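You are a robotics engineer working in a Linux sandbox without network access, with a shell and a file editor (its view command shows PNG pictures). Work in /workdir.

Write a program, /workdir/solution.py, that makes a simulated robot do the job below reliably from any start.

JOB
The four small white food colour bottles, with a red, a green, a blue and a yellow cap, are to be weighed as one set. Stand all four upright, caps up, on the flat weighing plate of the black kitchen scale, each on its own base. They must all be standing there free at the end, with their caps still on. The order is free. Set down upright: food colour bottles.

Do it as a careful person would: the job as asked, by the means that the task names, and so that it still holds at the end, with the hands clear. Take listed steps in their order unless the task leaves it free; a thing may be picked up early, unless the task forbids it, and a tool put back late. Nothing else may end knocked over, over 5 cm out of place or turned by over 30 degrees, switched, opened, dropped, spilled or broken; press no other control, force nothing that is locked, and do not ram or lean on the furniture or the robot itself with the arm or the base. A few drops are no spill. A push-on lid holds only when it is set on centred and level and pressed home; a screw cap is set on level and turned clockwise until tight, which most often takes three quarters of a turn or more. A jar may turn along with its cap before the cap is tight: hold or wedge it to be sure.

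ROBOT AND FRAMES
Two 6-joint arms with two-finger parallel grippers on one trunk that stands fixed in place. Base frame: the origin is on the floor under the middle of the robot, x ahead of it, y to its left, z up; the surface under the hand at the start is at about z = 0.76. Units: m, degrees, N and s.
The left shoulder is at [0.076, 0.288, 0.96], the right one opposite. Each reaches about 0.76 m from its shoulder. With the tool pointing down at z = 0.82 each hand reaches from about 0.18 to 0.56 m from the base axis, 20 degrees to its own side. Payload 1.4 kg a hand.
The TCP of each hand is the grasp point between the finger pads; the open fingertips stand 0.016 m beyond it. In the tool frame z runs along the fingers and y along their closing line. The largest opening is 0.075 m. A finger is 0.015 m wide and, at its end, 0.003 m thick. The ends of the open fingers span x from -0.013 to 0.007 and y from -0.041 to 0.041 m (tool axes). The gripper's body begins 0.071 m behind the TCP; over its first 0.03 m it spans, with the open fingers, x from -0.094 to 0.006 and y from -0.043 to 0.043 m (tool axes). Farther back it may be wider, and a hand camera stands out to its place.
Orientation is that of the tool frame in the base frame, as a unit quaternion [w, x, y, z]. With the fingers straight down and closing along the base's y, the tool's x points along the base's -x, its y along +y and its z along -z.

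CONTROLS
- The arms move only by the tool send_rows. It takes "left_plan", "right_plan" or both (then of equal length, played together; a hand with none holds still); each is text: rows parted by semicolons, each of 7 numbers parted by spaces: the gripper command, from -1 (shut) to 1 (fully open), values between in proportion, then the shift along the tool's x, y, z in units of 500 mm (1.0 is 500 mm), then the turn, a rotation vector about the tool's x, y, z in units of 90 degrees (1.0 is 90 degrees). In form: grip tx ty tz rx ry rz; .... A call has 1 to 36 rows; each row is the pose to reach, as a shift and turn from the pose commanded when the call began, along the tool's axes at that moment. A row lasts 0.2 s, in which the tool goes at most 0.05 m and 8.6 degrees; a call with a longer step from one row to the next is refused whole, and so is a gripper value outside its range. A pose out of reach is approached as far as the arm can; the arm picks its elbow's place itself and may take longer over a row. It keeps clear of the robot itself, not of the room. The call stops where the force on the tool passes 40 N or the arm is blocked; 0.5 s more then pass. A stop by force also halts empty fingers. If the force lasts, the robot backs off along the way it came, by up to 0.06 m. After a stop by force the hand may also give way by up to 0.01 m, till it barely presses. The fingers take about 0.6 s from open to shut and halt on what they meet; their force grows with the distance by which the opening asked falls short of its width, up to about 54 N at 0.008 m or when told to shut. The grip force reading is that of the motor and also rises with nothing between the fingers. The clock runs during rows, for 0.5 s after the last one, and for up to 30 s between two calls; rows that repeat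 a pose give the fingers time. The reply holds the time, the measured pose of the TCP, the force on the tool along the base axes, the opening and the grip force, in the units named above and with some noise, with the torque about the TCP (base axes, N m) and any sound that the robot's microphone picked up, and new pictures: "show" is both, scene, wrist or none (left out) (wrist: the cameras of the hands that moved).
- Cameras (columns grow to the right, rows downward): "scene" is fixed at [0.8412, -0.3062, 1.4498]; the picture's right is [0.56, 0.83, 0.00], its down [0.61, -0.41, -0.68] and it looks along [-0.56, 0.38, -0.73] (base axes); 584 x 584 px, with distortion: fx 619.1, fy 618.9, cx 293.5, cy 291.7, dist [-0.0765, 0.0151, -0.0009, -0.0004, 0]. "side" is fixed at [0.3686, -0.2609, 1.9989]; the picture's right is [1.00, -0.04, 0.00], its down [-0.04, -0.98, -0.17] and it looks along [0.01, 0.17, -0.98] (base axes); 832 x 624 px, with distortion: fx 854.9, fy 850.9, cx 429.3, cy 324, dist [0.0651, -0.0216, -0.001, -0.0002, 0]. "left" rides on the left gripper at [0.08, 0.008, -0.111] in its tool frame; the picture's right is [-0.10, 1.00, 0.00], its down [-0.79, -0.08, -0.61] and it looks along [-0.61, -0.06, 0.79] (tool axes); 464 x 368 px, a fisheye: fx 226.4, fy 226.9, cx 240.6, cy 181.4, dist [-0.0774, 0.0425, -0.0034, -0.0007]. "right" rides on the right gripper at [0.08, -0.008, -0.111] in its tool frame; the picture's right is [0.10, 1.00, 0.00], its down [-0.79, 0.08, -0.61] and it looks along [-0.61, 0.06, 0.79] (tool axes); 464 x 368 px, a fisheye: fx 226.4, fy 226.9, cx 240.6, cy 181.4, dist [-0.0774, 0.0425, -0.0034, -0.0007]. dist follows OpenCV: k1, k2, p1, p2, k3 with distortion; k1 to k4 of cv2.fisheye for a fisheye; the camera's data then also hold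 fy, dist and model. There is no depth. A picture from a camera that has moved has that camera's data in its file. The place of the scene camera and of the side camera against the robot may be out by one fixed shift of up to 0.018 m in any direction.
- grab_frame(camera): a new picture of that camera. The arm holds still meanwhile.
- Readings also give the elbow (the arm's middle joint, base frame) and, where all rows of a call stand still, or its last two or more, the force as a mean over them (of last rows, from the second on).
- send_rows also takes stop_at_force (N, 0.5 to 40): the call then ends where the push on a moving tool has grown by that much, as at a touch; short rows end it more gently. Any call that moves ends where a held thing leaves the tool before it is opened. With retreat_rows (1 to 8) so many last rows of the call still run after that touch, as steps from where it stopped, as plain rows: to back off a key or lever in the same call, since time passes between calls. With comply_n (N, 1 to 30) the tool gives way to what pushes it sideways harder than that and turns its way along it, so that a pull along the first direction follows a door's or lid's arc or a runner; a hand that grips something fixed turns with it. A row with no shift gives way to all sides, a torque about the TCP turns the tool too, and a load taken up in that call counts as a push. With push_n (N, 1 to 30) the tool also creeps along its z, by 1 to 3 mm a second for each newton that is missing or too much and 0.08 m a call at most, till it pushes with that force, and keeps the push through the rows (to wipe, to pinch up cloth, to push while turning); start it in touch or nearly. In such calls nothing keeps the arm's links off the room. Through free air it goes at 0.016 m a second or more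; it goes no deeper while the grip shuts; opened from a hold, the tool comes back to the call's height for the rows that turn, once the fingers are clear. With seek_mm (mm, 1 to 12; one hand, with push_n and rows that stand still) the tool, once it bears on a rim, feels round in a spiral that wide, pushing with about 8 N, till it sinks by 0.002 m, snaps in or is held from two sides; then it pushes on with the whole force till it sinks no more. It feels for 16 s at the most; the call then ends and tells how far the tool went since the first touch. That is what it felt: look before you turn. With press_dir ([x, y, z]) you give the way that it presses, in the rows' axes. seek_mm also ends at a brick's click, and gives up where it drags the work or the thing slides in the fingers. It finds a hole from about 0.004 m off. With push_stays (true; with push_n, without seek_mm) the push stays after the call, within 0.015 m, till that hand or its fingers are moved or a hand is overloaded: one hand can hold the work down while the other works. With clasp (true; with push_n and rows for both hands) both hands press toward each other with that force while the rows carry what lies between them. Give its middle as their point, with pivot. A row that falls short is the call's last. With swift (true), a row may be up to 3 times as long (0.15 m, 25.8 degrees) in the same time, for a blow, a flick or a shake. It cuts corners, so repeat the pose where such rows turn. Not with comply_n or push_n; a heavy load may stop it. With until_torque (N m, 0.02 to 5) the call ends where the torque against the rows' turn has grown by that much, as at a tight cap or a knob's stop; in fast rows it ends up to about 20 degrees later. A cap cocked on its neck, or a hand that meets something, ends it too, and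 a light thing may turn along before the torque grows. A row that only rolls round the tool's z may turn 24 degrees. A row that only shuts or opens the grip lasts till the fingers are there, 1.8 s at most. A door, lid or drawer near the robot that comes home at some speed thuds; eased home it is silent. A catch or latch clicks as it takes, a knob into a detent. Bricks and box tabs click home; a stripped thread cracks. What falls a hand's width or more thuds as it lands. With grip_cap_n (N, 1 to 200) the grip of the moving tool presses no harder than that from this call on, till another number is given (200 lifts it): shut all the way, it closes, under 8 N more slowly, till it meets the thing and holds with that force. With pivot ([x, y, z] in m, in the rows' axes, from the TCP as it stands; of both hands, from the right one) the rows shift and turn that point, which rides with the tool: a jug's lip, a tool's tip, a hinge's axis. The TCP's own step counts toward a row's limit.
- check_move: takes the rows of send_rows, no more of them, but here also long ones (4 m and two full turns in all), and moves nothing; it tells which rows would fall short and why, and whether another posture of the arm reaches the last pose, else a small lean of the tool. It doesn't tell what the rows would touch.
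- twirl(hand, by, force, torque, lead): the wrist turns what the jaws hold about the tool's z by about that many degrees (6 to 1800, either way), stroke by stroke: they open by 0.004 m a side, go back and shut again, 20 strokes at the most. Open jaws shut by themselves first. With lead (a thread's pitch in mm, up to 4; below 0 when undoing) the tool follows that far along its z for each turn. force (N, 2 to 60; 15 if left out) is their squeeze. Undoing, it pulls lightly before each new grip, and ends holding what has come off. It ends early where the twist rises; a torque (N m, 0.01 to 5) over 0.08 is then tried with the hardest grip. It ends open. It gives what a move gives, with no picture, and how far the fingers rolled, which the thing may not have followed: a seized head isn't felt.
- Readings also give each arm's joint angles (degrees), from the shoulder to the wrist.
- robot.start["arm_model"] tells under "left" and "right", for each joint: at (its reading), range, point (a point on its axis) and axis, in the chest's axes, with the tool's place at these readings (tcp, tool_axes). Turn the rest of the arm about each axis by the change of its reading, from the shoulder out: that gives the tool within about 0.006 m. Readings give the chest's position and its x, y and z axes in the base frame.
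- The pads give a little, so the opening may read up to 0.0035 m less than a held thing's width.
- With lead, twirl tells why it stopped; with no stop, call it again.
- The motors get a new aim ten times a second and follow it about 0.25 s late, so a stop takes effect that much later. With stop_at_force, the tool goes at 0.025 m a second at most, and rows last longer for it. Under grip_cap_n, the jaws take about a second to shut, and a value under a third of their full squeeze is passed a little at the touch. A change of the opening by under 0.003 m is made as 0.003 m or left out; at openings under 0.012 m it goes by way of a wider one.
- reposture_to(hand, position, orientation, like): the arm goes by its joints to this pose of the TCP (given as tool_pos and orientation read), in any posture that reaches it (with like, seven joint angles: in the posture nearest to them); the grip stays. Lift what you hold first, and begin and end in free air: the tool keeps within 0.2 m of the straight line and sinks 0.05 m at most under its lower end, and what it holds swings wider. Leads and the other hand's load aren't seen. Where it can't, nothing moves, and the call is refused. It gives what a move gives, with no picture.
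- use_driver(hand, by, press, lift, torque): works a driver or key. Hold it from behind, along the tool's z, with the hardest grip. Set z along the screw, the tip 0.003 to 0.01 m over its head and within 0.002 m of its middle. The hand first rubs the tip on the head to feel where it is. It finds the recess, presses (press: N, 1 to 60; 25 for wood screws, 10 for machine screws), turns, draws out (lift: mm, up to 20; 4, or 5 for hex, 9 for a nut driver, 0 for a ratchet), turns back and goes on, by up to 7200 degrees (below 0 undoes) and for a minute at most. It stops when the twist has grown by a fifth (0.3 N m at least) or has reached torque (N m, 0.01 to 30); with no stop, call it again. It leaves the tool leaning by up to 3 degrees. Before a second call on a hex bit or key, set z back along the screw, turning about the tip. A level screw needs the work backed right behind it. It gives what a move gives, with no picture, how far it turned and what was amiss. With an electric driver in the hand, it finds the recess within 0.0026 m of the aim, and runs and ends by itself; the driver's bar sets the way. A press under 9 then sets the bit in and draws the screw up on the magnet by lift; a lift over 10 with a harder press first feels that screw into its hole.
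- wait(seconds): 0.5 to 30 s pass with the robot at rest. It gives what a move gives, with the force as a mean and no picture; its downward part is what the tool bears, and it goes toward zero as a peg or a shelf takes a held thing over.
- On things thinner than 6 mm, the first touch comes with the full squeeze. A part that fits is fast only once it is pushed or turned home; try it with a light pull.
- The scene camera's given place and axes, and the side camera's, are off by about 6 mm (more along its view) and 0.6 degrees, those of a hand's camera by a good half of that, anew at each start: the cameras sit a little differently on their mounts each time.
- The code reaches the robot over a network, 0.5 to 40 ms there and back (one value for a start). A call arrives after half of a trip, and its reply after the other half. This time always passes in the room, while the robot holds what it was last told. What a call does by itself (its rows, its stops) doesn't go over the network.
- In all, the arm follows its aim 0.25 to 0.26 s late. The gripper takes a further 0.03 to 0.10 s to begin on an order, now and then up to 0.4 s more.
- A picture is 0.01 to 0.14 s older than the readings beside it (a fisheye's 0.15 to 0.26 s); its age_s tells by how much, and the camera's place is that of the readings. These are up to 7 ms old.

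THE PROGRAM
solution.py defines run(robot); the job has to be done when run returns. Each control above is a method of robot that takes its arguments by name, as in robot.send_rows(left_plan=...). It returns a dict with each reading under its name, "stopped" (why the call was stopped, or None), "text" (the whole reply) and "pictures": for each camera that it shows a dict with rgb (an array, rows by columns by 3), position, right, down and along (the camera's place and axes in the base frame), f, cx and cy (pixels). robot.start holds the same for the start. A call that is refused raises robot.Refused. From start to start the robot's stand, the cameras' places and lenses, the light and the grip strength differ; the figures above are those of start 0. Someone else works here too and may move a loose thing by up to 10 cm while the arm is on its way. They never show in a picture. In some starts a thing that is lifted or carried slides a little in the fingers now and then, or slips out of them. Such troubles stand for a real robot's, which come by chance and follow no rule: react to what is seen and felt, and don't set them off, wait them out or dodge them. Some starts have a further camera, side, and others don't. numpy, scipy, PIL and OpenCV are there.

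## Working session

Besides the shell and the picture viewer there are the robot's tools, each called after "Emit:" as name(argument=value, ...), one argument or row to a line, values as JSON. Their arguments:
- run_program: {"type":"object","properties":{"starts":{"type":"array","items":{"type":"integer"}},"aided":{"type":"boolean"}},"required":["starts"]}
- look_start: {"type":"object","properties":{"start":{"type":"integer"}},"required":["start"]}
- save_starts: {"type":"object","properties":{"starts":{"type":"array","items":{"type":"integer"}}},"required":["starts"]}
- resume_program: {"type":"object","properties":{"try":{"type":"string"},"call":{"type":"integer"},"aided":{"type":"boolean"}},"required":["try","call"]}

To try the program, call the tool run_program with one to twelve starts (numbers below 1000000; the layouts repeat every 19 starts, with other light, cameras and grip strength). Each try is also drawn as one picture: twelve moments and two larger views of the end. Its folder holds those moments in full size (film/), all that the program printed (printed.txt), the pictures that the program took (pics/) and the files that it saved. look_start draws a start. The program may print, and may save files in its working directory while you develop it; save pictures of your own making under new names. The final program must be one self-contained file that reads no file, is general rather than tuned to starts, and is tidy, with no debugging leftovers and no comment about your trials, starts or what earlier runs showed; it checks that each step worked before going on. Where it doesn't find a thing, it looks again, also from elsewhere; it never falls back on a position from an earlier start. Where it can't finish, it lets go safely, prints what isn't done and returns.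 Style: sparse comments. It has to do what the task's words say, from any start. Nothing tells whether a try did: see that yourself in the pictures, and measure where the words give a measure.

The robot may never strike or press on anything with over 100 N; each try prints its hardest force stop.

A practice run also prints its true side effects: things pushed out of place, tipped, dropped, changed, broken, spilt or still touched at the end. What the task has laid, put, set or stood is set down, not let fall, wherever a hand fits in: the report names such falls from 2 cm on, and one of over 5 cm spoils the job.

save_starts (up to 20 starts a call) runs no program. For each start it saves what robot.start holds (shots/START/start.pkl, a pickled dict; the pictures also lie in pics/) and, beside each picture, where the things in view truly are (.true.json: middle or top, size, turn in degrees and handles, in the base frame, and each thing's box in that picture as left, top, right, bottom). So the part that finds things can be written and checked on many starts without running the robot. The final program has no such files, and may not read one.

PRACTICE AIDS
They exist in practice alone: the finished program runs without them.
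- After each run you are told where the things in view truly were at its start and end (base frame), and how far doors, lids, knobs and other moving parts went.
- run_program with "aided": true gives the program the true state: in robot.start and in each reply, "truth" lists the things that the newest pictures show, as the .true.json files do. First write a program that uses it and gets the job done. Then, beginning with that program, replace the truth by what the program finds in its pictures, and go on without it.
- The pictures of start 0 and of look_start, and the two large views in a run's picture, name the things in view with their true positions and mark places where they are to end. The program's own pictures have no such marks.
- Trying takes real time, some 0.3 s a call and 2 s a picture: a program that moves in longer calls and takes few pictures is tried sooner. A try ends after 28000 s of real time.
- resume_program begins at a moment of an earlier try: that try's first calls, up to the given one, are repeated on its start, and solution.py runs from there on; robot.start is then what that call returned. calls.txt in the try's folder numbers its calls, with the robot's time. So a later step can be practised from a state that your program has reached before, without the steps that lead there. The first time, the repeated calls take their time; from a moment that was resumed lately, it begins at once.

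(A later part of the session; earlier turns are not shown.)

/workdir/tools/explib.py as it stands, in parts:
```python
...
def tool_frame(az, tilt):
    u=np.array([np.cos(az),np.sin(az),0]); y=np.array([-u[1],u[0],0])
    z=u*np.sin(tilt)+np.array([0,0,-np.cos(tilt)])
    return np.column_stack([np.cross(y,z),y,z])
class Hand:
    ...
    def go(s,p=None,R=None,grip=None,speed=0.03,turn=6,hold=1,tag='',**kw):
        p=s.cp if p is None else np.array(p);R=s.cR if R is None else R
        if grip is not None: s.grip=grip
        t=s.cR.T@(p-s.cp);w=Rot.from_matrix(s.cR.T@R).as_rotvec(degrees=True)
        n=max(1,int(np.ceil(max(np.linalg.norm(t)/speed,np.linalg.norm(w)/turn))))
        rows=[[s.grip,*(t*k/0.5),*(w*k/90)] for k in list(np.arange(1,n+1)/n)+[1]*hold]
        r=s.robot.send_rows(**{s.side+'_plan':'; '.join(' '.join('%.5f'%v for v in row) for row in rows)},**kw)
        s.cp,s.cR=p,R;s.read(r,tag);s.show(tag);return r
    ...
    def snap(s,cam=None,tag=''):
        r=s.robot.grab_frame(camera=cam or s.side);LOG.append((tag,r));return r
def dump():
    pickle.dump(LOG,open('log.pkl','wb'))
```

```bash
cd /workdir; ls runs/003_start0 runs/003_start0/pics | head -40 | tr '\n' ' '; head -5 runs/003_start0/calls.txt | cut -c1-200; grep -vE "^(left_|right_|chest|clock|right joints)" runs/003_start0/printed.txt | cut -c1-190 | head -42
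```

```text
runs/003_start0: calls.txt film film.png log.pkl pics printed.txt solution.py  runs/003_start0/pics: 000_left.json 000_left.png 000_right.json 000_right.png 000_scene.json 000_scene.png 000_side.json 000_side.png 002_right.json 002_right.png 004_right.json 004_right.png 006_right.json 006_right.png 009_right.json 009_right.png 010_side.json 010_side.png 011_scene.json 011_scene.png 013_right.json 013_right.png 016_right.json 016_right.png 018_right.json 018_right.png 020_right.json 020_right.png 031_right.json 031_right.png 1 2.8 s send_rows
2 5.8 s send_rows
3 5.8 s grab_frame
4 7.2 s send_rows
5 7.2 s grab_frame
park       t=2.8 p=[0.2996 0.3608 0.9976] err=[-0.4  0.8 -2.4] rot=[0.5 0.5 0.1] F=[-1.0, -1.1, -2.3] w=0.075 g=0.0 q=[-11.8, 3.9, 0.0, 96.7, 79.4, 90.6, -11.6] stop=None
pre        t=5.8 p=[ 0.5736 -0.0926  0.9292] err=[-3.9411 -1.4324  2.6315] rot=[-0.1  0.4 -0.5] F=[-5.4, -1.5, -1.1] w=0.075 g=0.0 q=[22.1, 34.2, 0.0, 80.4, 20.7, 90.3, 0.5] stop=None
dict_keys(['stopped', 'text', 'taken', 'truth', 'pictures']) taken
pre2       t=7.2 p=[ 0.5969 -0.0822  0.8624] err=[-0.3132  1.0298  7.0447] rot=[ 0.3 -0.3 -0.2] F=[0.0, 1.0, 0.0] w=0.075 g=0.0 q=[22.1, 43.8, 0.0, 80.4, 10.3, 90.3, 0.3] stop=None
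corr       t=8.2 p=[ 0.5981 -0.0827  0.8575] err=[0.5736 1.5595 9.1893] rot=[ 0.4 -0.6 -0.3] F=[-4.6, -1.2, 1.7] w=0.075 g=0.0 q=[22.0, 44.3, 0.0, 80.9, 9.1, 90.2, 0.3] stop=None
at         t=9.9 p=[ 0.6265 -0.0715  0.7943] err=[-2.9264  0.0595  3.4893] rot=[-0.1  0.2 -0.4] F=[-5.6, -2.1, 1.5] w=0.075 g=0.1 q=[22.0, 57.9, 0.0, 70.3, 7.1, 90.2, 0.3] stop=None
shut       t=14.0 p=[ 0.6298 -0.0699  0.7961] err=[0.3736 1.6595 5.2893] rot=[ 0.3 -0.5 -0.1] F=[-5.0, -2.1, 0.8] w=0.0311 g=20.9 q=[22.0, 58.0, 0.0, 70.0, 6.5, 90.1, 0.2] stop=None
lift       t=15.2 p=[ 0.6256 -0.073   0.8366] err=[ -3.8264  -1.4405 -14.2107] rot=[-0.5  1.5 -0.2] F=[7.3, 2.7, -4.1] w=0.0311 g=21.0 q=[21.8, 54.4, 0.0, 66.0, 16.2, 90.0, 0.2] stop=None
over       t=17.2 p=[ 0.4973 -0.1929  0.8512] err=[-3.7  0.1 -6.8] rot=[-0.3  1.3 -0. ] F=[1.9, 0.6, -2.4] w=0.0311 g=20.7 q=[13.8, 20.9, 0.0, 119.7, -4.3, 90.2, 0.2] stop=None
low        t=18.3 p=[ 0.5006 -0.1919  0.8414] err=[-0.4  1.1  3.4] rot=[ 0.1 -0.1 -0. ] F=[0.8, -1.2, 2.3] w=0.0311 g=20.5 q=[13.8, 22.5, 0.0, 121.2, -8.8, 90.2, 0.2] stop=None
down       t=19.5 p=[ 0.5003 -0.1919  0.836 ] err=[-0.7  1.1  2. ] rot=[-0.   0.2 -0.1] F=[0.0, 0.9, 1.8] w=0.0311 g=20.6 q=[13.8, 23.3, 0.0, 121.3, -9.4, 90.2, 0.2] stop=None
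down       t=20.6 p=[ 0.5008 -0.1916  0.8335] err=[-0.2  1.4  3.5] rot=[-0.  -0.  -0.1] F=[0.3, -0.1, 1.6] w=0.0311 g=21.2 q=[13.9, 23.7, 0.0, 121.5, -10.2, 90.2, 0.2] stop=None
down       t=21.8 p=[ 0.5005 -0.1923  0.8284] err=[-0.5  0.7  2.4] rot=[-0.1  0.1 -0.1] F=[-0.5, 0.8, 1.5] w=0.0311 g=21.2 q=[13.8, 24.5, 0.0, 121.8, -11.1, 90.2, 0.2] stop=None
down       t=22.9 p=[ 0.5    -0.1923  0.8246] err=[-1.   0.7  2.6] rot=[-0.1  0.1 -0.1] F=[-0.8, 0.7, 0.8] w=0.0311 g=21.1 q=[13.8, 25.0, 0.0, 122.1, -11.9, 90.2, 0.2] stop=None
down       t=24.1 p=[ 0.5006 -0.1922  0.8206] err=[-0.4  0.8  2.6] rot=[-0.1  0.1 -0.1] F=[0.0, 0.8, 1.5] w=0.0311 g=20.6 q=[13.8, 25.7, 0.0, 122.2, -12.7, 90.2, 0.1] stop=None
down       t=25.2 p=[ 0.5011 -0.1922  0.8165] err=[0.1 0.8 2.5] rot=[-0.1  0.1 -0.1] F=[0.8, -0.1, 1.8] w=0.0311 g=21.1 q=[13.8, 26.4, 0.0, 122.4, -13.7, 90.2, 0.2] stop=None
down       t=26.4 p=[ 0.5006 -0.1922  0.8127] err=[-0.4  0.8  2.7] rot=[-0.1  0.1 -0.1] F=[0.2, -0.1, 2.4] w=0.0311 g=20.7 q=[13.8, 27.0, 0.0, 122.7, -14.6, 90.2, 0.2] stop=None
down       t=27.5 p=[ 0.5035 -0.1915  0.8124] err=[2.5 1.5 6.4] rot=[ 0.1 -0.7 -0.1] F=[0.1, -0.5, 2.3] w=0.0311 g=21.0 q=[13.8, 27.4, 0.0, 122.7, -15.8, 90.2, 0.2] stop=None
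ease       t=28.6 p=[ 0.5035 -0.1916  0.8126] err=[2.5 1.4 2.6] rot=[ 0.1 -0.7 -0.1] F=[0.4, 0.7, 0.9] w=0.0311 g=20.8 q=[13.8, 27.4, 0.0, 122.7, -15.8, 90.2, 0.1] stop=None
open       t=30.1 p=[ 0.5027 -0.1915  0.812 ] err=[1.7 1.5 2. ] rot=[ 0.  -0.4 -0.1] F=[0.0, 0.0, 0.2] w=0.056 g=0.0 q=[13.8, 27.4, 0.0, 122.7, -15.5, 90.2, 0.2] stop=None
out        t=31.5 p=[ 0.4824 -0.197   0.8699] err=[ 2.0151  1.0018 -1.3132] rot=[-0.1 -0.1 -0.1] F=[2.9, 0.9, -0.9] w=0.056 g=0.1 q=[13.8, 15.1, 0.0, 123.5, -3.7, 90.2, 0.1] stop=None
up         t=32.9 p=[ 0.4788 -0.198   0.9451] err=[-1.5849  0.0018 -6.1132] rot=[-0.2  0.6 -0.1] F=[-1.0, 0.6, -2.5] w=0.075 g=0.1 q=[13.7, 7.3, 0.0, 113.6, 14.8, 90.1, 0.1] stop=None
pre        t=35.5 p=[0.3422 0.0176 0.948 ] err=[ 0.303  -1.8832  2.8246] rot=[ 0.1 -0.7  0.1] F=[0.0, -2.2, -0.1] w=0.075 g=0.1 q=[48.6, 24.7, 0.0, 81.7, 53.2, 90.4, -0.2] stop=None
pre2       t=36.9 p=[0.3505 0.0275 0.8739] err=[1.8144 0.323  6.9154] rot=[ 0.3 -0.7 -0.1] F=[-0.7, -0.7, 1.0] w=0.075 g=0.0 q=[48.6, 30.2, 0.0, 90.6, 38.5, 90.4, 0.0] stop=None
corr       t=37.9 p=[0.3488 0.0267 0.8673] err=[ 1.9288 -0.154   7.2307] rot=[ 0.3 -0.7 -0. ] F=[-0.8, 0.3, 2.2] w=0.075 g=0.0 q=[48.7, 30.3, 0.0, 92.0, 37.0, 90.4, 0.0] stop=None
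at         t=39.6 p=[0.3593 0.0399 0.7986] err=[ 1.2288 -0.254   5.8307] rot=[ 0.1 -0.6 -0. ] F=[-1.4, -2.4, 1.7] w=0.075 g=0.0 q=[48.8, 40.1, 0.0, 92.8, 26.7, 90.5, 0.2] stop=None
shut       t=43.6 p=[0.3592 0.0402 0.7964] err=[1.1288 0.046  3.6307] rot=[ 0.2 -0.5 -0.1] F=[-1.5, -2.1, 1.1] w=0.0308 g=25.8 q=[48.8, 40.3, 0.0, 93.0, 26.3, 90.3, 0.1] stop=None
lift       t=45.2 p=[0.358  0.0377 0.9041] err=[-0.0712 -2.454  -8.6693] rot=[-1.1  0.6  0.1] F=[-0.4, -1.5, -3.0] w=0.0305 g=26.2 q=[48.7, 33.3, 0.0, 78.5, 49.4, 90.3, -0.1] stop=None
over       t=47.4 p=[ 0.4346 -0.1279  0.9133] err=[-0.4 -0.9 -4.7] rot=[-0.5  0.6 -0.1] F=[6.1, 3.2, 0.5] w=0.0305 g=25.6 q=[24.8, 23.8, 0.0, 90.6, 46.3, 90.2, 0.1] stop=None
low        t=48.8 p=[ 0.4357 -0.127   0.842 ] err=[0.7 0.  4. ] rot=[-0.  -0.4 -0.3] F=[-0.4, -0.3, 0.0] w=0.0305 g=25.2 q=[24.8, 28.1, 0.0, 101.6, 30.0, 90.2, 0.2] stop=None
down       t=50.0 p=[ 0.4364 -0.1266  0.8389] err=[1.4 0.4 4.9] rot=[ 0.  -0.5 -0.3] F=[0.2, -0.4, 1.1] w=0.0305 g=24.4 q=[24.8, 28.5, 0.0, 101.8, 29.2, 90.2, 0.2] stop=None
down       t=51.1 p=[ 0.4355 -0.1272  0.834 ] err=[ 0.5 -0.2  4. ] rot=[-0.  -0.3 -0.3] F=[-1.4, -0.2, 0.6] w=0.0305 g=25.6 q=[24.8, 28.9, 0.0, 102.3, 28.5, 90.2, 0.2] stop=None
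down       t=52.3 p=[ 0.4362 -0.1268  0.8303] err=[1.2 0.2 4.3] rot=[-0.  -0.4 -0.3] F=[0.0, 0.5, 1.1] w=0.0305 g=25.1 q=[24.8, 29.3, 0.0, 102.7, 27.6, 90.2, 0.2] stop=None
down       t=53.4 p=[ 0.4354 -0.127   0.8259] err=[0.4 0.  3.9] rot=[-0.  -0.3 -0.3] F=[0.1, -0.4, 1.0] w=0.0305 g=24.8 q=[24.8, 29.7, 0.0, 103.1, 26.9, 90.2, 0.2] stop=None
down       t=54.6 p=[ 0.4362 -0.1265  0.8221] err=[1.2 0.5 4.1] rot=[ 0.  -0.5 -0.3] F=[-0.1, -0.8, 1.3] w=0.0305 g=24.8 q=[24.8, 30.2, 0.0, 103.4, 26.0, 90.2, 0.2] stop=None
down       t=55.7 p=[ 0.4358 -0.127   0.8184] err=[0.8 0.  4.4] rot=[-0.  -0.4 -0.3] F=[1.1, 0.1, 1.1] w=0.0305 g=24.8 q=[24.8, 30.5, 0.0, 103.8, 25.2, 90.2, 0.2] stop=None
down       t=56.9 p=[ 0.4367 -0.1265  0.815 ] err=[1.7 0.5 5. ] rot=[ 0.  -0.5 -0.3] F=[0.7, -0.1, 3.3] w=0.0305 g=25.0 q=[24.8, 31.0, 0.0, 103.9, 24.6, 90.2, 0.2] stop=None
down       t=58.0 p=[ 0.4383 -0.1259  0.8149] err=[3.3 1.1 8.9] rot=[ 0.2 -0.9 -0.3] F=[0.5, 0.3, 5.3] w=0.0305 g=24.7 q=[24.8, 31.1, 0.0, 104.0, 23.9, 90.2, 0.2] stop=None
ease       t=59.1 p=[ 0.4384 -0.1259  0.8151] err=[3.4 1.1 5.1] rot=[ 0.2 -0.9 -0.3] F=[0.3, 1.4, 2.5] w=0.0305 g=24.7 q=[24.8, 31.0, 0.0, 104.0, 24.0, 90.2, 0.2] stop=None
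open       t=60.6 p=[ 0.4379 -0.1262  0.8147] err=[2.9 0.8 4.7] rot=[ 0.2 -0.9 -0.4] F=[1.2, 1.3, 1.5] w=0.0563 g=0.1 q=[24.8, 31.0, 0.0, 104.1, 24.0, 90.2, 0.2] stop=None
out        t=62.0 p=[ 0.4233 -0.1333  0.8713] err=[-2.3831 -2.0018 -6.8908] rot=[-0.3  0.5 -0.2] F=[-2.6, -0.7, -1.7] w=0.0563 g=0.1 q=[24.7, 23.6, 0.0, 100.9, 36.1, 90.2, 0.1] stop=None
up         t=63.4 p=[ 0.425  -0.1332  0.9508] err=[-0.6831 -1.9018 -7.3908] rot=[-0.6  0.9 -0.2] F=[-1.1, -0.8, -2.0] w=0.075 g=0.1 q=[24.6, 20.6, 0.0, 86.5, 53.9, 90.2, 0.0] stop=None
```

View /workdir/runs/003_start0/film.png

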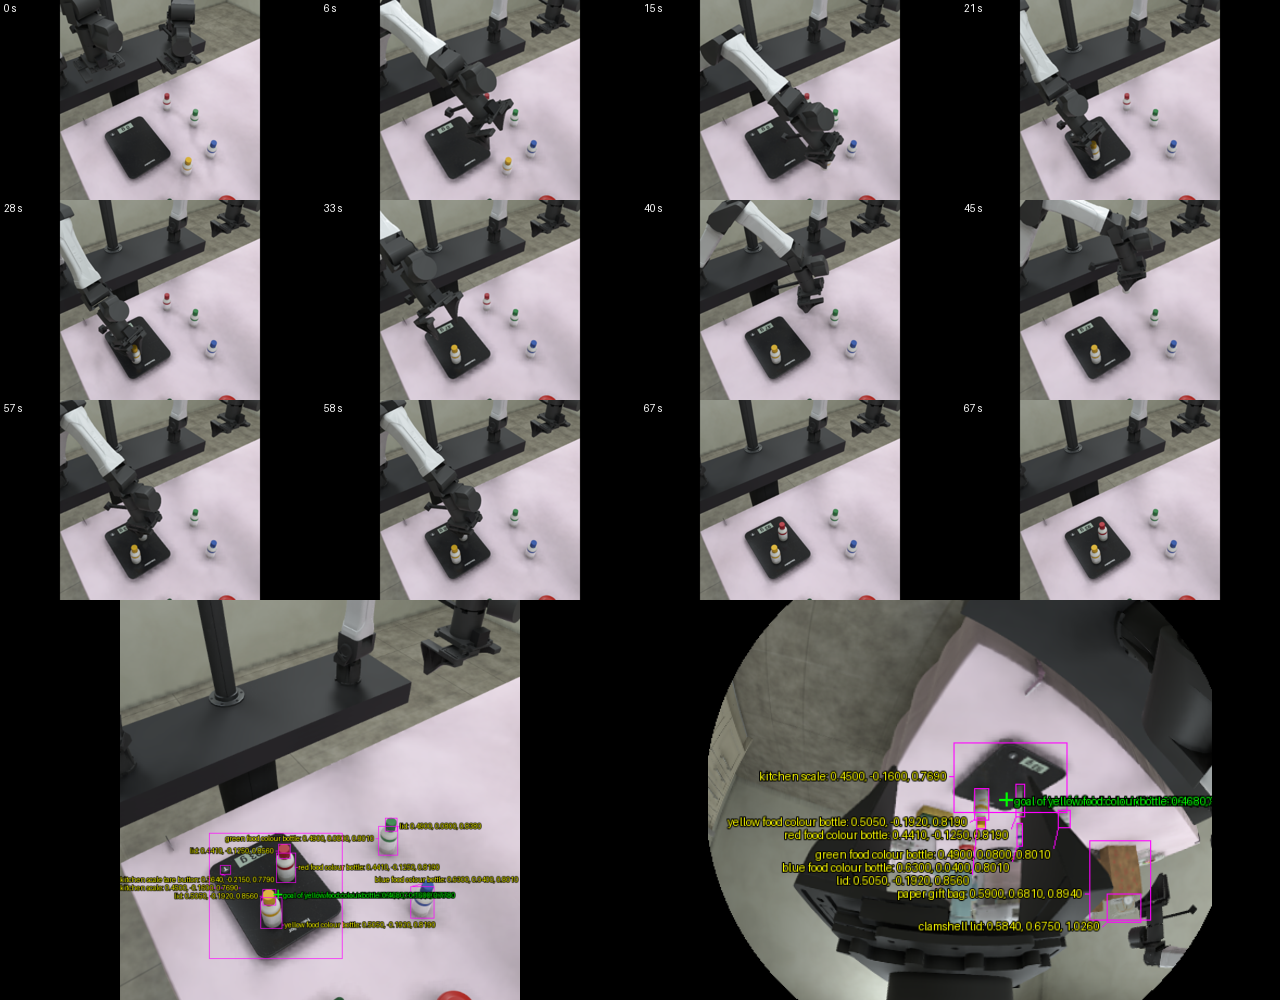

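```bash
cd /workdir; cat > tools/mont.py <<'E'
import cv2,numpy as np,sys,glob,os
def mont(ims,cols,out,size=None):
    if size: ims=[cv2.resize(i,size,interpolation=cv2.INTER_AREA if i.shape[1]>size[0] else cv2.INTER_CUBIC) for i in ims]
    h=max(i.shape[0] for i in ims);w=max(i.shape[1] for i in ims)
    rows=(len(ims)+cols-1)//cols;c=np.zeros((rows*h,cols*w,3),np.uint8)
    for k,i in enumerate(ims): c[k//cols*h:k//cols*h+i.shape[0],k%cols*w:k%cols*w+i.shape[1]]=i
    cv2.imwrite(out,c)
if __name__=='__main__':
    cols=int(sys.argv[1]);w=int(sys.argv[2]);ims=[]
    for f in sys.argv[3:]:
        i=cv2.imread(f);i=cv2.resize(i,(w,int(i.shape[0]*w/i.shape[1])),interpolation=cv2.INTER_AREA if i.shape[1]>w else cv2.INTER_CUBIC);cv2.putText(i,os.path.basename(f)[:-4],(3,14),0,.5,(0,255,255),1);ims.append(i)
    mont(ims,cols,'view/a.png')
E
ls runs/003_start0/pics/*.png | tr '\n' ' ' | sed 's/runs.003_start0.pics.//g'; python3 tools/mont.py 4 464 $(ls runs/003_start0/pics/*right.png | sed -n '3,18p'); sed -n 1,12p runs/003_start0/calls.txt
```

```text
000_left.png 000_right.png 000_scene.png 000_side.png 002_right.png 004_right.png 006_right.png 009_right.png 010_side.png 011_scene.png 013_right.png 016_right.png 018_right.png 020_right.png 031_right.png 032_scene.png 035_right.png 039_right.png 040_right.png 041_right.png 043_right.png 047_right.png 048_side.png 049_scene.png 051_right.png 054_right.png 056_right.png 058_right.png 069_right.png 070_scene.png 073_right.png 077_right.png 079_scene.png 080_side.png 1 2.8 s send_rows
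2 5.8 s send_rows
3 5.8 s grab_frame
4 7.2 s send_rows
5 7.2 s grab_frame
6 8.2 s send_rows
7 9.9 s send_rows
8 10.0 s grab_frame
9 10.0 s grab_frame
10 10.1 s grab_frame
11 14.0 s send_rows
12 14.1 s grab_frame
```

View /workdir/view/a.png

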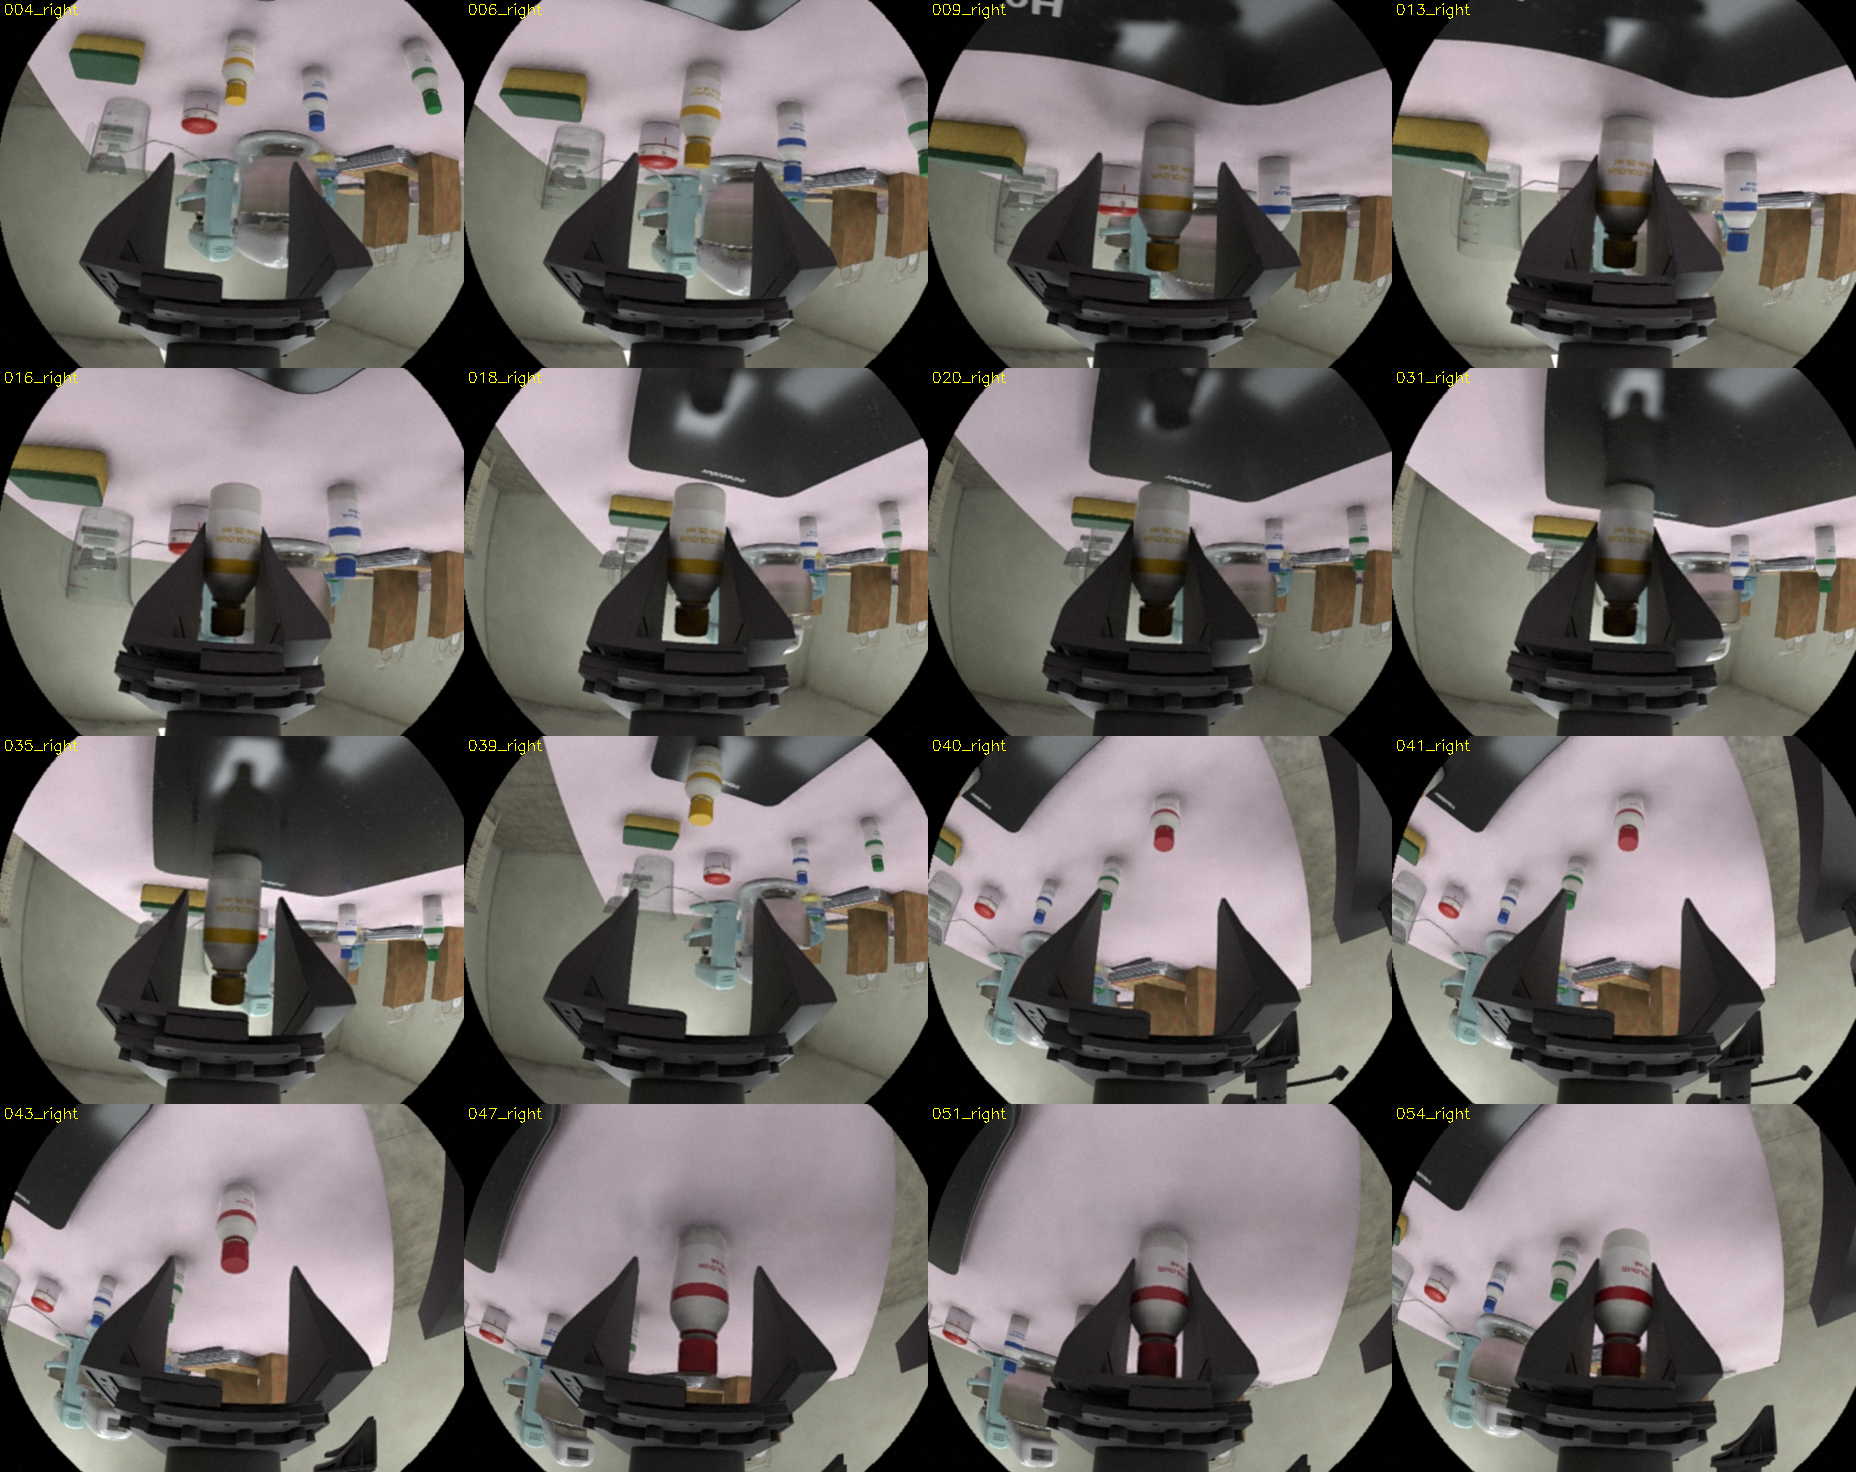

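```bash
cd /workdir; cat > tools/camlib.py <<'E'
import numpy as np,cv2
from scipy.spatial.transform import Rotation as Rot
def proj(pic,P,R=None,c=None):
    R=np.array([pic['right'],pic['down'],pic['along']]) if R is None else R
    c=np.array(pic['position']) if c is None else c
    X=(np.asarray(P,float)-c)@R.T;k=pic['dist']
    if pic['model']=='fisheye':
        r=np.hypot(X[...,0],X[...,1])+1e-12;t=np.arctan2(r,X[...,2]);s=t*(1+k[0]*t**2+k[1]*t**4+k[2]*t**6+k[3]*t**8)/r
        x,y=X[...,0]*s,X[...,1]*s
    else:
        a,b=X[...,0]/X[...,2],X[...,1]/X[...,2];r=a*a+b*b;s=1+k[0]*r+k[1]*r*r+k[4]*r**3
        x=a*s+2*k[2]*a*b+k[3]*(r+2*a*a);y=b*s+k[2]*(r+2*b*b)+2*k[3]*a*b
    return np.stack([pic['f']*x+pic['cx'],pic['fy']*y+pic['cy']],-1)
E
python3 - <<'E'
import sys;sys.path.insert(0,'tools')
from camlib import *
import pickle,json,itertools
from scipy.optimize import least_squares
np.set_printoptions(precision=1,suppress=True,linewidth=200)
log=pickle.load(open('runs/003_start0/log.pkl','rb'))
for tag,r in log[:14]:
    t=r.get('truth'); print(tag,list(r.get('pictures',{})),None if t is None else [(x['name'][:3],x.get('centre')) for x in t if 'yellow' in x['name']])
print(log[4][1]['truth'][0], log[4][1]['taken'])
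for s in range(0,16):
    st=pickle.load(open(f'shots/{s}/start.pkl','rb'));out=''
    for cam in ('left','right','scene','side'):
        pic=st['pictures'][cam];th=[t for t in json.load(open(f'shots/{s}/pics/000_{cam}.true.json'))['things'] if 'box' in t and 'size' in t and ('bottle' in t['name'] or t['name']=='lid')]
        H,W=pic['rgb'].shape[:2]
        th=[t for t in th if t['box'][0]>0 and t['box'][1]>0 and t['box'][2]<W-1 and t['box'][3]<H-1]
        R0=np.array([pic['right'],pic['down'],pic['along']])
        def res(v):
            R=R0@Rot.from_rotvec(v[:3],degrees=True).as_matrix().T;o=[]
            for t in th:
                c=np.array(t['centre'])+np.array(list(itertools.product((-.5,.5),repeat=3)))*t['size']
                u=proj(pic,c,R,pic['position']+v[3:]/1000);o+=list(np.r_[u.min(0),u.max(0)]-t['box'])
            return np.r_[o,v[:3]*.1,v[3:]*.05]
        f=least_squares(res,np.zeros(6),loss='soft_l1');out+=f' {cam} {f.x} rms {np.sqrt(np.mean(f.fun**2)):.1f}'
    print(s,out)
E
```

```text
 ['scene', 'right', 'left', 'side'] [('yel', [0.63, -0.07, 0.801])]
 ['scene', 'right', 'left', 'side'] [('yel', [0.63, -0.07, 0.801])]
park [] [('yel', [0.63, -0.07, 0.801])]
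pre ['right'] [('yel', [0.63, -0.07, 0.801])]
pre ['right'] [('yel', [0.63, -0.07, 0.801])]
pre2 [] [('yel', [0.63, -0.07, 0.801])]
pre2 ['right'] [('yel', [0.63, -0.07, 0.801])]
corr [] [('yel', [0.63, -0.07, 0.801])]
at [] [('yel', [0.63, -0.07, 0.801])]
at ['right'] [('yel', [0.63, -0.07, 0.801])]
at ['side'] [('yel', [0.63, -0.07, 0.801])]
at ['scene'] [('yel', [0.63, -0.07, 0.801])]
shut [] [('yel', [0.632, -0.074, 0.802])]
shut ['right'] [('yel', [0.632, -0.074, 0.802])]
{'name': 'red food colour bottle', 'centre': [0.36, 0.04, 0.801], 'size': [0.032, 0.032, 0.083], 'yaw': -90.0, 'tilt': 0, 'foot_top_z': [0.76, 0.843]} 
0  left [-0.1  2.3 -4.2  4.2 11.4 17.8] rms 4.2 right [1.2 2.  1.5 8.4 2.  9.5] rms 3.2 scene [ -6.2  -2.4  -0.5 -19.1  43.2  94.6] rms 6.1 side [-1.5  1.1  0.1 16.5 12.7 18.3] rms 2.4
1  left [ 2.   1.2 -2.   5.  -3.1 16.8] rms 4.0 right [-6.7  2.  -0.1  1.  16.6 28. ] rms 6.4 scene [ 1.6 -0.6  0.1 -0.7 21.1 44.8] rms 5.9 side [-0.3 -0.3 -0.6  1.8 15.9  9. ] rms 1.8
2  left [-0.1  1.2  2.  -3.9 -2.1 12.3] rms 4.0 right [-1.1 -2.1 -0.4 -3.8  7.5 11.8] rms 3.5 scene [ -4.8  -3.3  -0.6 -14.3  36.3  90.1] rms 6.7 side [ -6.7   0.1  -0.3   6.8 138.6  53.9] rms 4.2
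3  left [-0.5  1.2  4.6  1.9 -7.8  6.1] rms 3.7 right [-3.   0.8  4.   9.9 -4.2 23.9] rms 4.0 scene [  2.5  -2.5   0.7 -14.8 -22.3  80.4] rms 6.0 side [-5.3  2.8 -0.1 49.  76.8 33.2] rms 5.4
4  left [ 1.6  3.  -0.3  2.6  0.1 16.6] rms 4.4 right [-3.6  1.2 -1.9  4.  24.9 23.1] rms 4.8 scene [ -5.1  -4.6  -0.2 -44.2  65.6  67. ] rms 5.2 side [-0.6  2.1  0.2 34.6 27.6 49.8] rms 5.0
5  left [ 0.1 -0.9 -2.7 -0.  -4.8 11.2] rms 4.4 right [-4.3  3.9 -0.  15.8  5.6 21.1] rms 3.6 scene [ -2.   -0.4  -1.5 -28.   -8.7  49.1] rms 5.5 side [-1.1  0.2  0.1 -0.3  3.5  8.1] rms 1.7
6  left [ 0.7 -0.3 -1.9 -6.3 -9.2 20.5] rms 3.7 right [ -1.3   0.4   3.4   7.8 -13.4   6.7] rms 4.2 scene [  3.6  -2.8   0.4 -20.8 -11.   72.4] rms 7.8 side [-0.8  1.8 -0.1 12.1  6.2 16.4] rms 2.5
7  left [ -0.1  -4.3  -4.9 -12.4   0.1   9.2] rms 4.5 right [-3.1  4.3 -2.8 13.   2.9 10.4] rms 3.4 scene [  4.6  -3.9  -0.4 -35.2 -43.3  68.4] rms 6.6 side [-0.3  1.6 -0.9 38.2 10.3 31.4] rms 3.4
8  left [ 3.9  3.8  1.6 13.5 -0.6 11.3] rms 4.1 right [-7.2  2.2  5.4  4.8 11.2 38.8] rms 5.5 scene [  3.8  -4.2   0.2 -39.6 -39.2  61.7] rms 7.7 side [ -0.7  -1.2  -0.2 -18.4  14.5  10.1] rms 1.6
9  left [  5.    1.7  -2.2   8.8 -15.4  15.1] rms 5.0 right [-3.   1.1  3.9  7.9 -4.1 15.9] rms 4.1 scene [ 1.7 -3.8  0.9 -6.5  7.1 66.1] rms 8.5 side [  1.7  -3.7  -0.2 -59.6 -19.6  34.8] rms 3.6
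10  left [ 1.  -0.5  1.5 -4.3 -5.   5.3] rms 6.6 right [-4.7  1.2 -0.7 -1.6 18.8 22.7] rms 6.0 scene [  2.7  -2.7   0.7 -10.6  15.7  69.4] rms 8.4 side [-1.   0.  -0.1  5.7 26.2  5.2] rms 1.8
11  left [-0.7  1.5 -2.9  6.6  6.8  9.5] rms 4.7 right [-6.7  2.2  1.4 12.2  1.3 14.9] rms 4.0 scene [ -5.   -3.8   0.2 -44.9  53.4  57.9] rms 5.0 side [-1.6  4.9  0.6 80.8 11.8 82.2] rms 6.1
12  left [-0.7 -0.6  1.  -2.6 -9.9  3.8] rms 4.2 right [ 1.3 -0.8 -2.8 -5.6 14.   6. ] rms 4.0 scene [ -3.8  -1.3  -1.9 -30.   11.3  74.5] rms 6.5 side [ -2.7   7.4  -0.  105.2  31.2  57.4] rms 5.5
13  left [ 1.9 -0.3 -1.7  1.4 -9.1  5. ] rms 4.4 right [-2.6  3.1  0.5  7.4  3.  21.9] rms 3.6 scene [ -2.6  -0.5  -1.4 -27.9 -12.7  36.8] rms 5.9 side [ -8.7  -1.2   0.4  -3.9 174.5  57.8] rms 4.5
14  left [ 1.2  2.8 -1.9  7.2  4.  13.5] rms 4.4 right [-7.1  2.2 -3.2  9.6 32.2 42.3] rms 3.0 scene [ -6.5  -3.    0.1 -16.6  69.   94.9] rms 6.2 side [ -6.4  -0.2   0.2   6.7 138.3  56.8] rms 4.2
15  left [ 4.8  4.9 -2.5 12.3  3.1 20.5] rms 3.5 right [ 1.6  4.6 -3.1  7.9 -0.4 13.9] rms 3.5 scene [  3.1  -4.1  -0.3 -25.3 -27.3  65.8] rms 7.8 side [ -6.    0.6  -0.   18.8 121.9  43.4] rms 3.4
```

```bash
cd /workdir; cat > tools/exp2.py <<'E'
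KNOWN={}
def note(r,tag,held=None):
    for t in r['truth']:
        if 'centre' not in t or t['name']=='lid': continue
        v=np.r_[t['centre'],t.get('tilt',0)/1000]
        if t['name'] in KNOWN and np.abs(v-KNOWN[t['name']]).max()>0.006 and not (held and held in t['name']): print('  MOVED',tag,r.get('clock'),t['name'],KNOWN[t['name']],'->',v,t.get('yaw'))
        KNOWN[t['name']]=v
def run(robot):
    L=Hand(robot,'left');H=Hand(robot,'right');note(robot.start,'start')
    held=[None]
    def show(tag):
        r=H.r;note(r,tag,held[0])
        if held[0]:
            v=KNOWN[held[0]+' food colour bottle'];print('   ',tag,r['clock'],'in tool',(H.R.T@(v[:3]-H.p)*1000).round(0),'tilt',v[3]*1000,'z',v[2],'w',r['right_width'],r['right_gripper_force'],r['stopped'],[l for l in r['text'].split('\n') if not l.startswith(('left','right','chest','clock'))])
    H.show=show;L.show=lambda t:note(L.r,t)
    L.go([0.30,0.36,1.0],tag='park')
    try:
      for col,slot in (('yellow',(1,-1)),('blue',(1,1)),('green',(-1,-1)),('red',(-1,1))):
       for attempt in range(3):
        name=col+' food colour bottle'
        if KNOWN[name][3]>0.01: print('lying',col);break
        b=KNOWN[name][:3].copy();b[2]+=0.002
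        az=np.arctan2(b[1]+0.3,b[0]-0.06);d=np.hypot(b[1]+0.3,b[0]-0.06)
        tilt=np.interp(d,[.45,.49,.595,.655,.705],[15,15,30,45,60]);R=tool_frame(az,np.radians(tilt))
        print(col,b,'tilt',tilt)
        H.go(b-0.08*R[:,2]+[0,0,0.07],R,grip=1,tag='pre');H.snap(tag='pre')
        H.go(b-0.05*R[:,2]+[0,0,0.02],tag='pre2');H.snap(tag='pre2')
        if np.linalg.norm(KNOWN[name][:2]-b[:2])>0.005: H.go(H.cp+[0,0,.07],tag='up');continue
        H.go(b-[0,0,.004],speed=0.015,tag='at');held[0]=col
        H.go(grip=-1,hold=2,tag='shut',grip_cap_n=25)
        h=0.045 if col in('yellow','blue') else 0.12
        H.go(H.cp+[0,0,h+.01],tag='lift');H.snap(tag='lift')
        s=KNOWN['kitchen scale'];t=s[:3]+[0.018+slot[0]*.033,slot[1]*.033,0.009+0.043]
        az=np.arctan2(t[1]+0.3,t[0]-0.06);R=tool_frame(az,np.radians(tilt))
        if H.r['right_width']>0.02: H.go(t+[0,0,h-.018+.005],R,tag='over')
        if H.r['right_width']>0.02: H.go(t+[0,0,0.01],tag='low');H.snap(tag='low')
        if H.r['right_width']>0.02: H.go(t-[0,0,0.014],speed=0.006,tag='down')
        ok=H.r['right_width']>0.02
        H.go(grip=0.5,hold=2,tag='open');held[0]=None
        H.go(H.cp-0.03*R[:,2]+[0,0,0.04],tag='out');H.go(H.cp+[0,0,0.06],grip=1,tag='up')
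        if ok: break
        H.snap(tag='lost');H.snap('scene');H.snap('side')
      H.go([0.25,-0.4,1.0],tool_frame(0,0),tag='park');H.snap('scene',tag='end');H.snap('side',tag='end')
    finally:
      dump()
E
cat tools/explib.py tools/exp2.py > solution.py; echo "print('.'*1500)" >/dev/null
```

```text
(no output)
```

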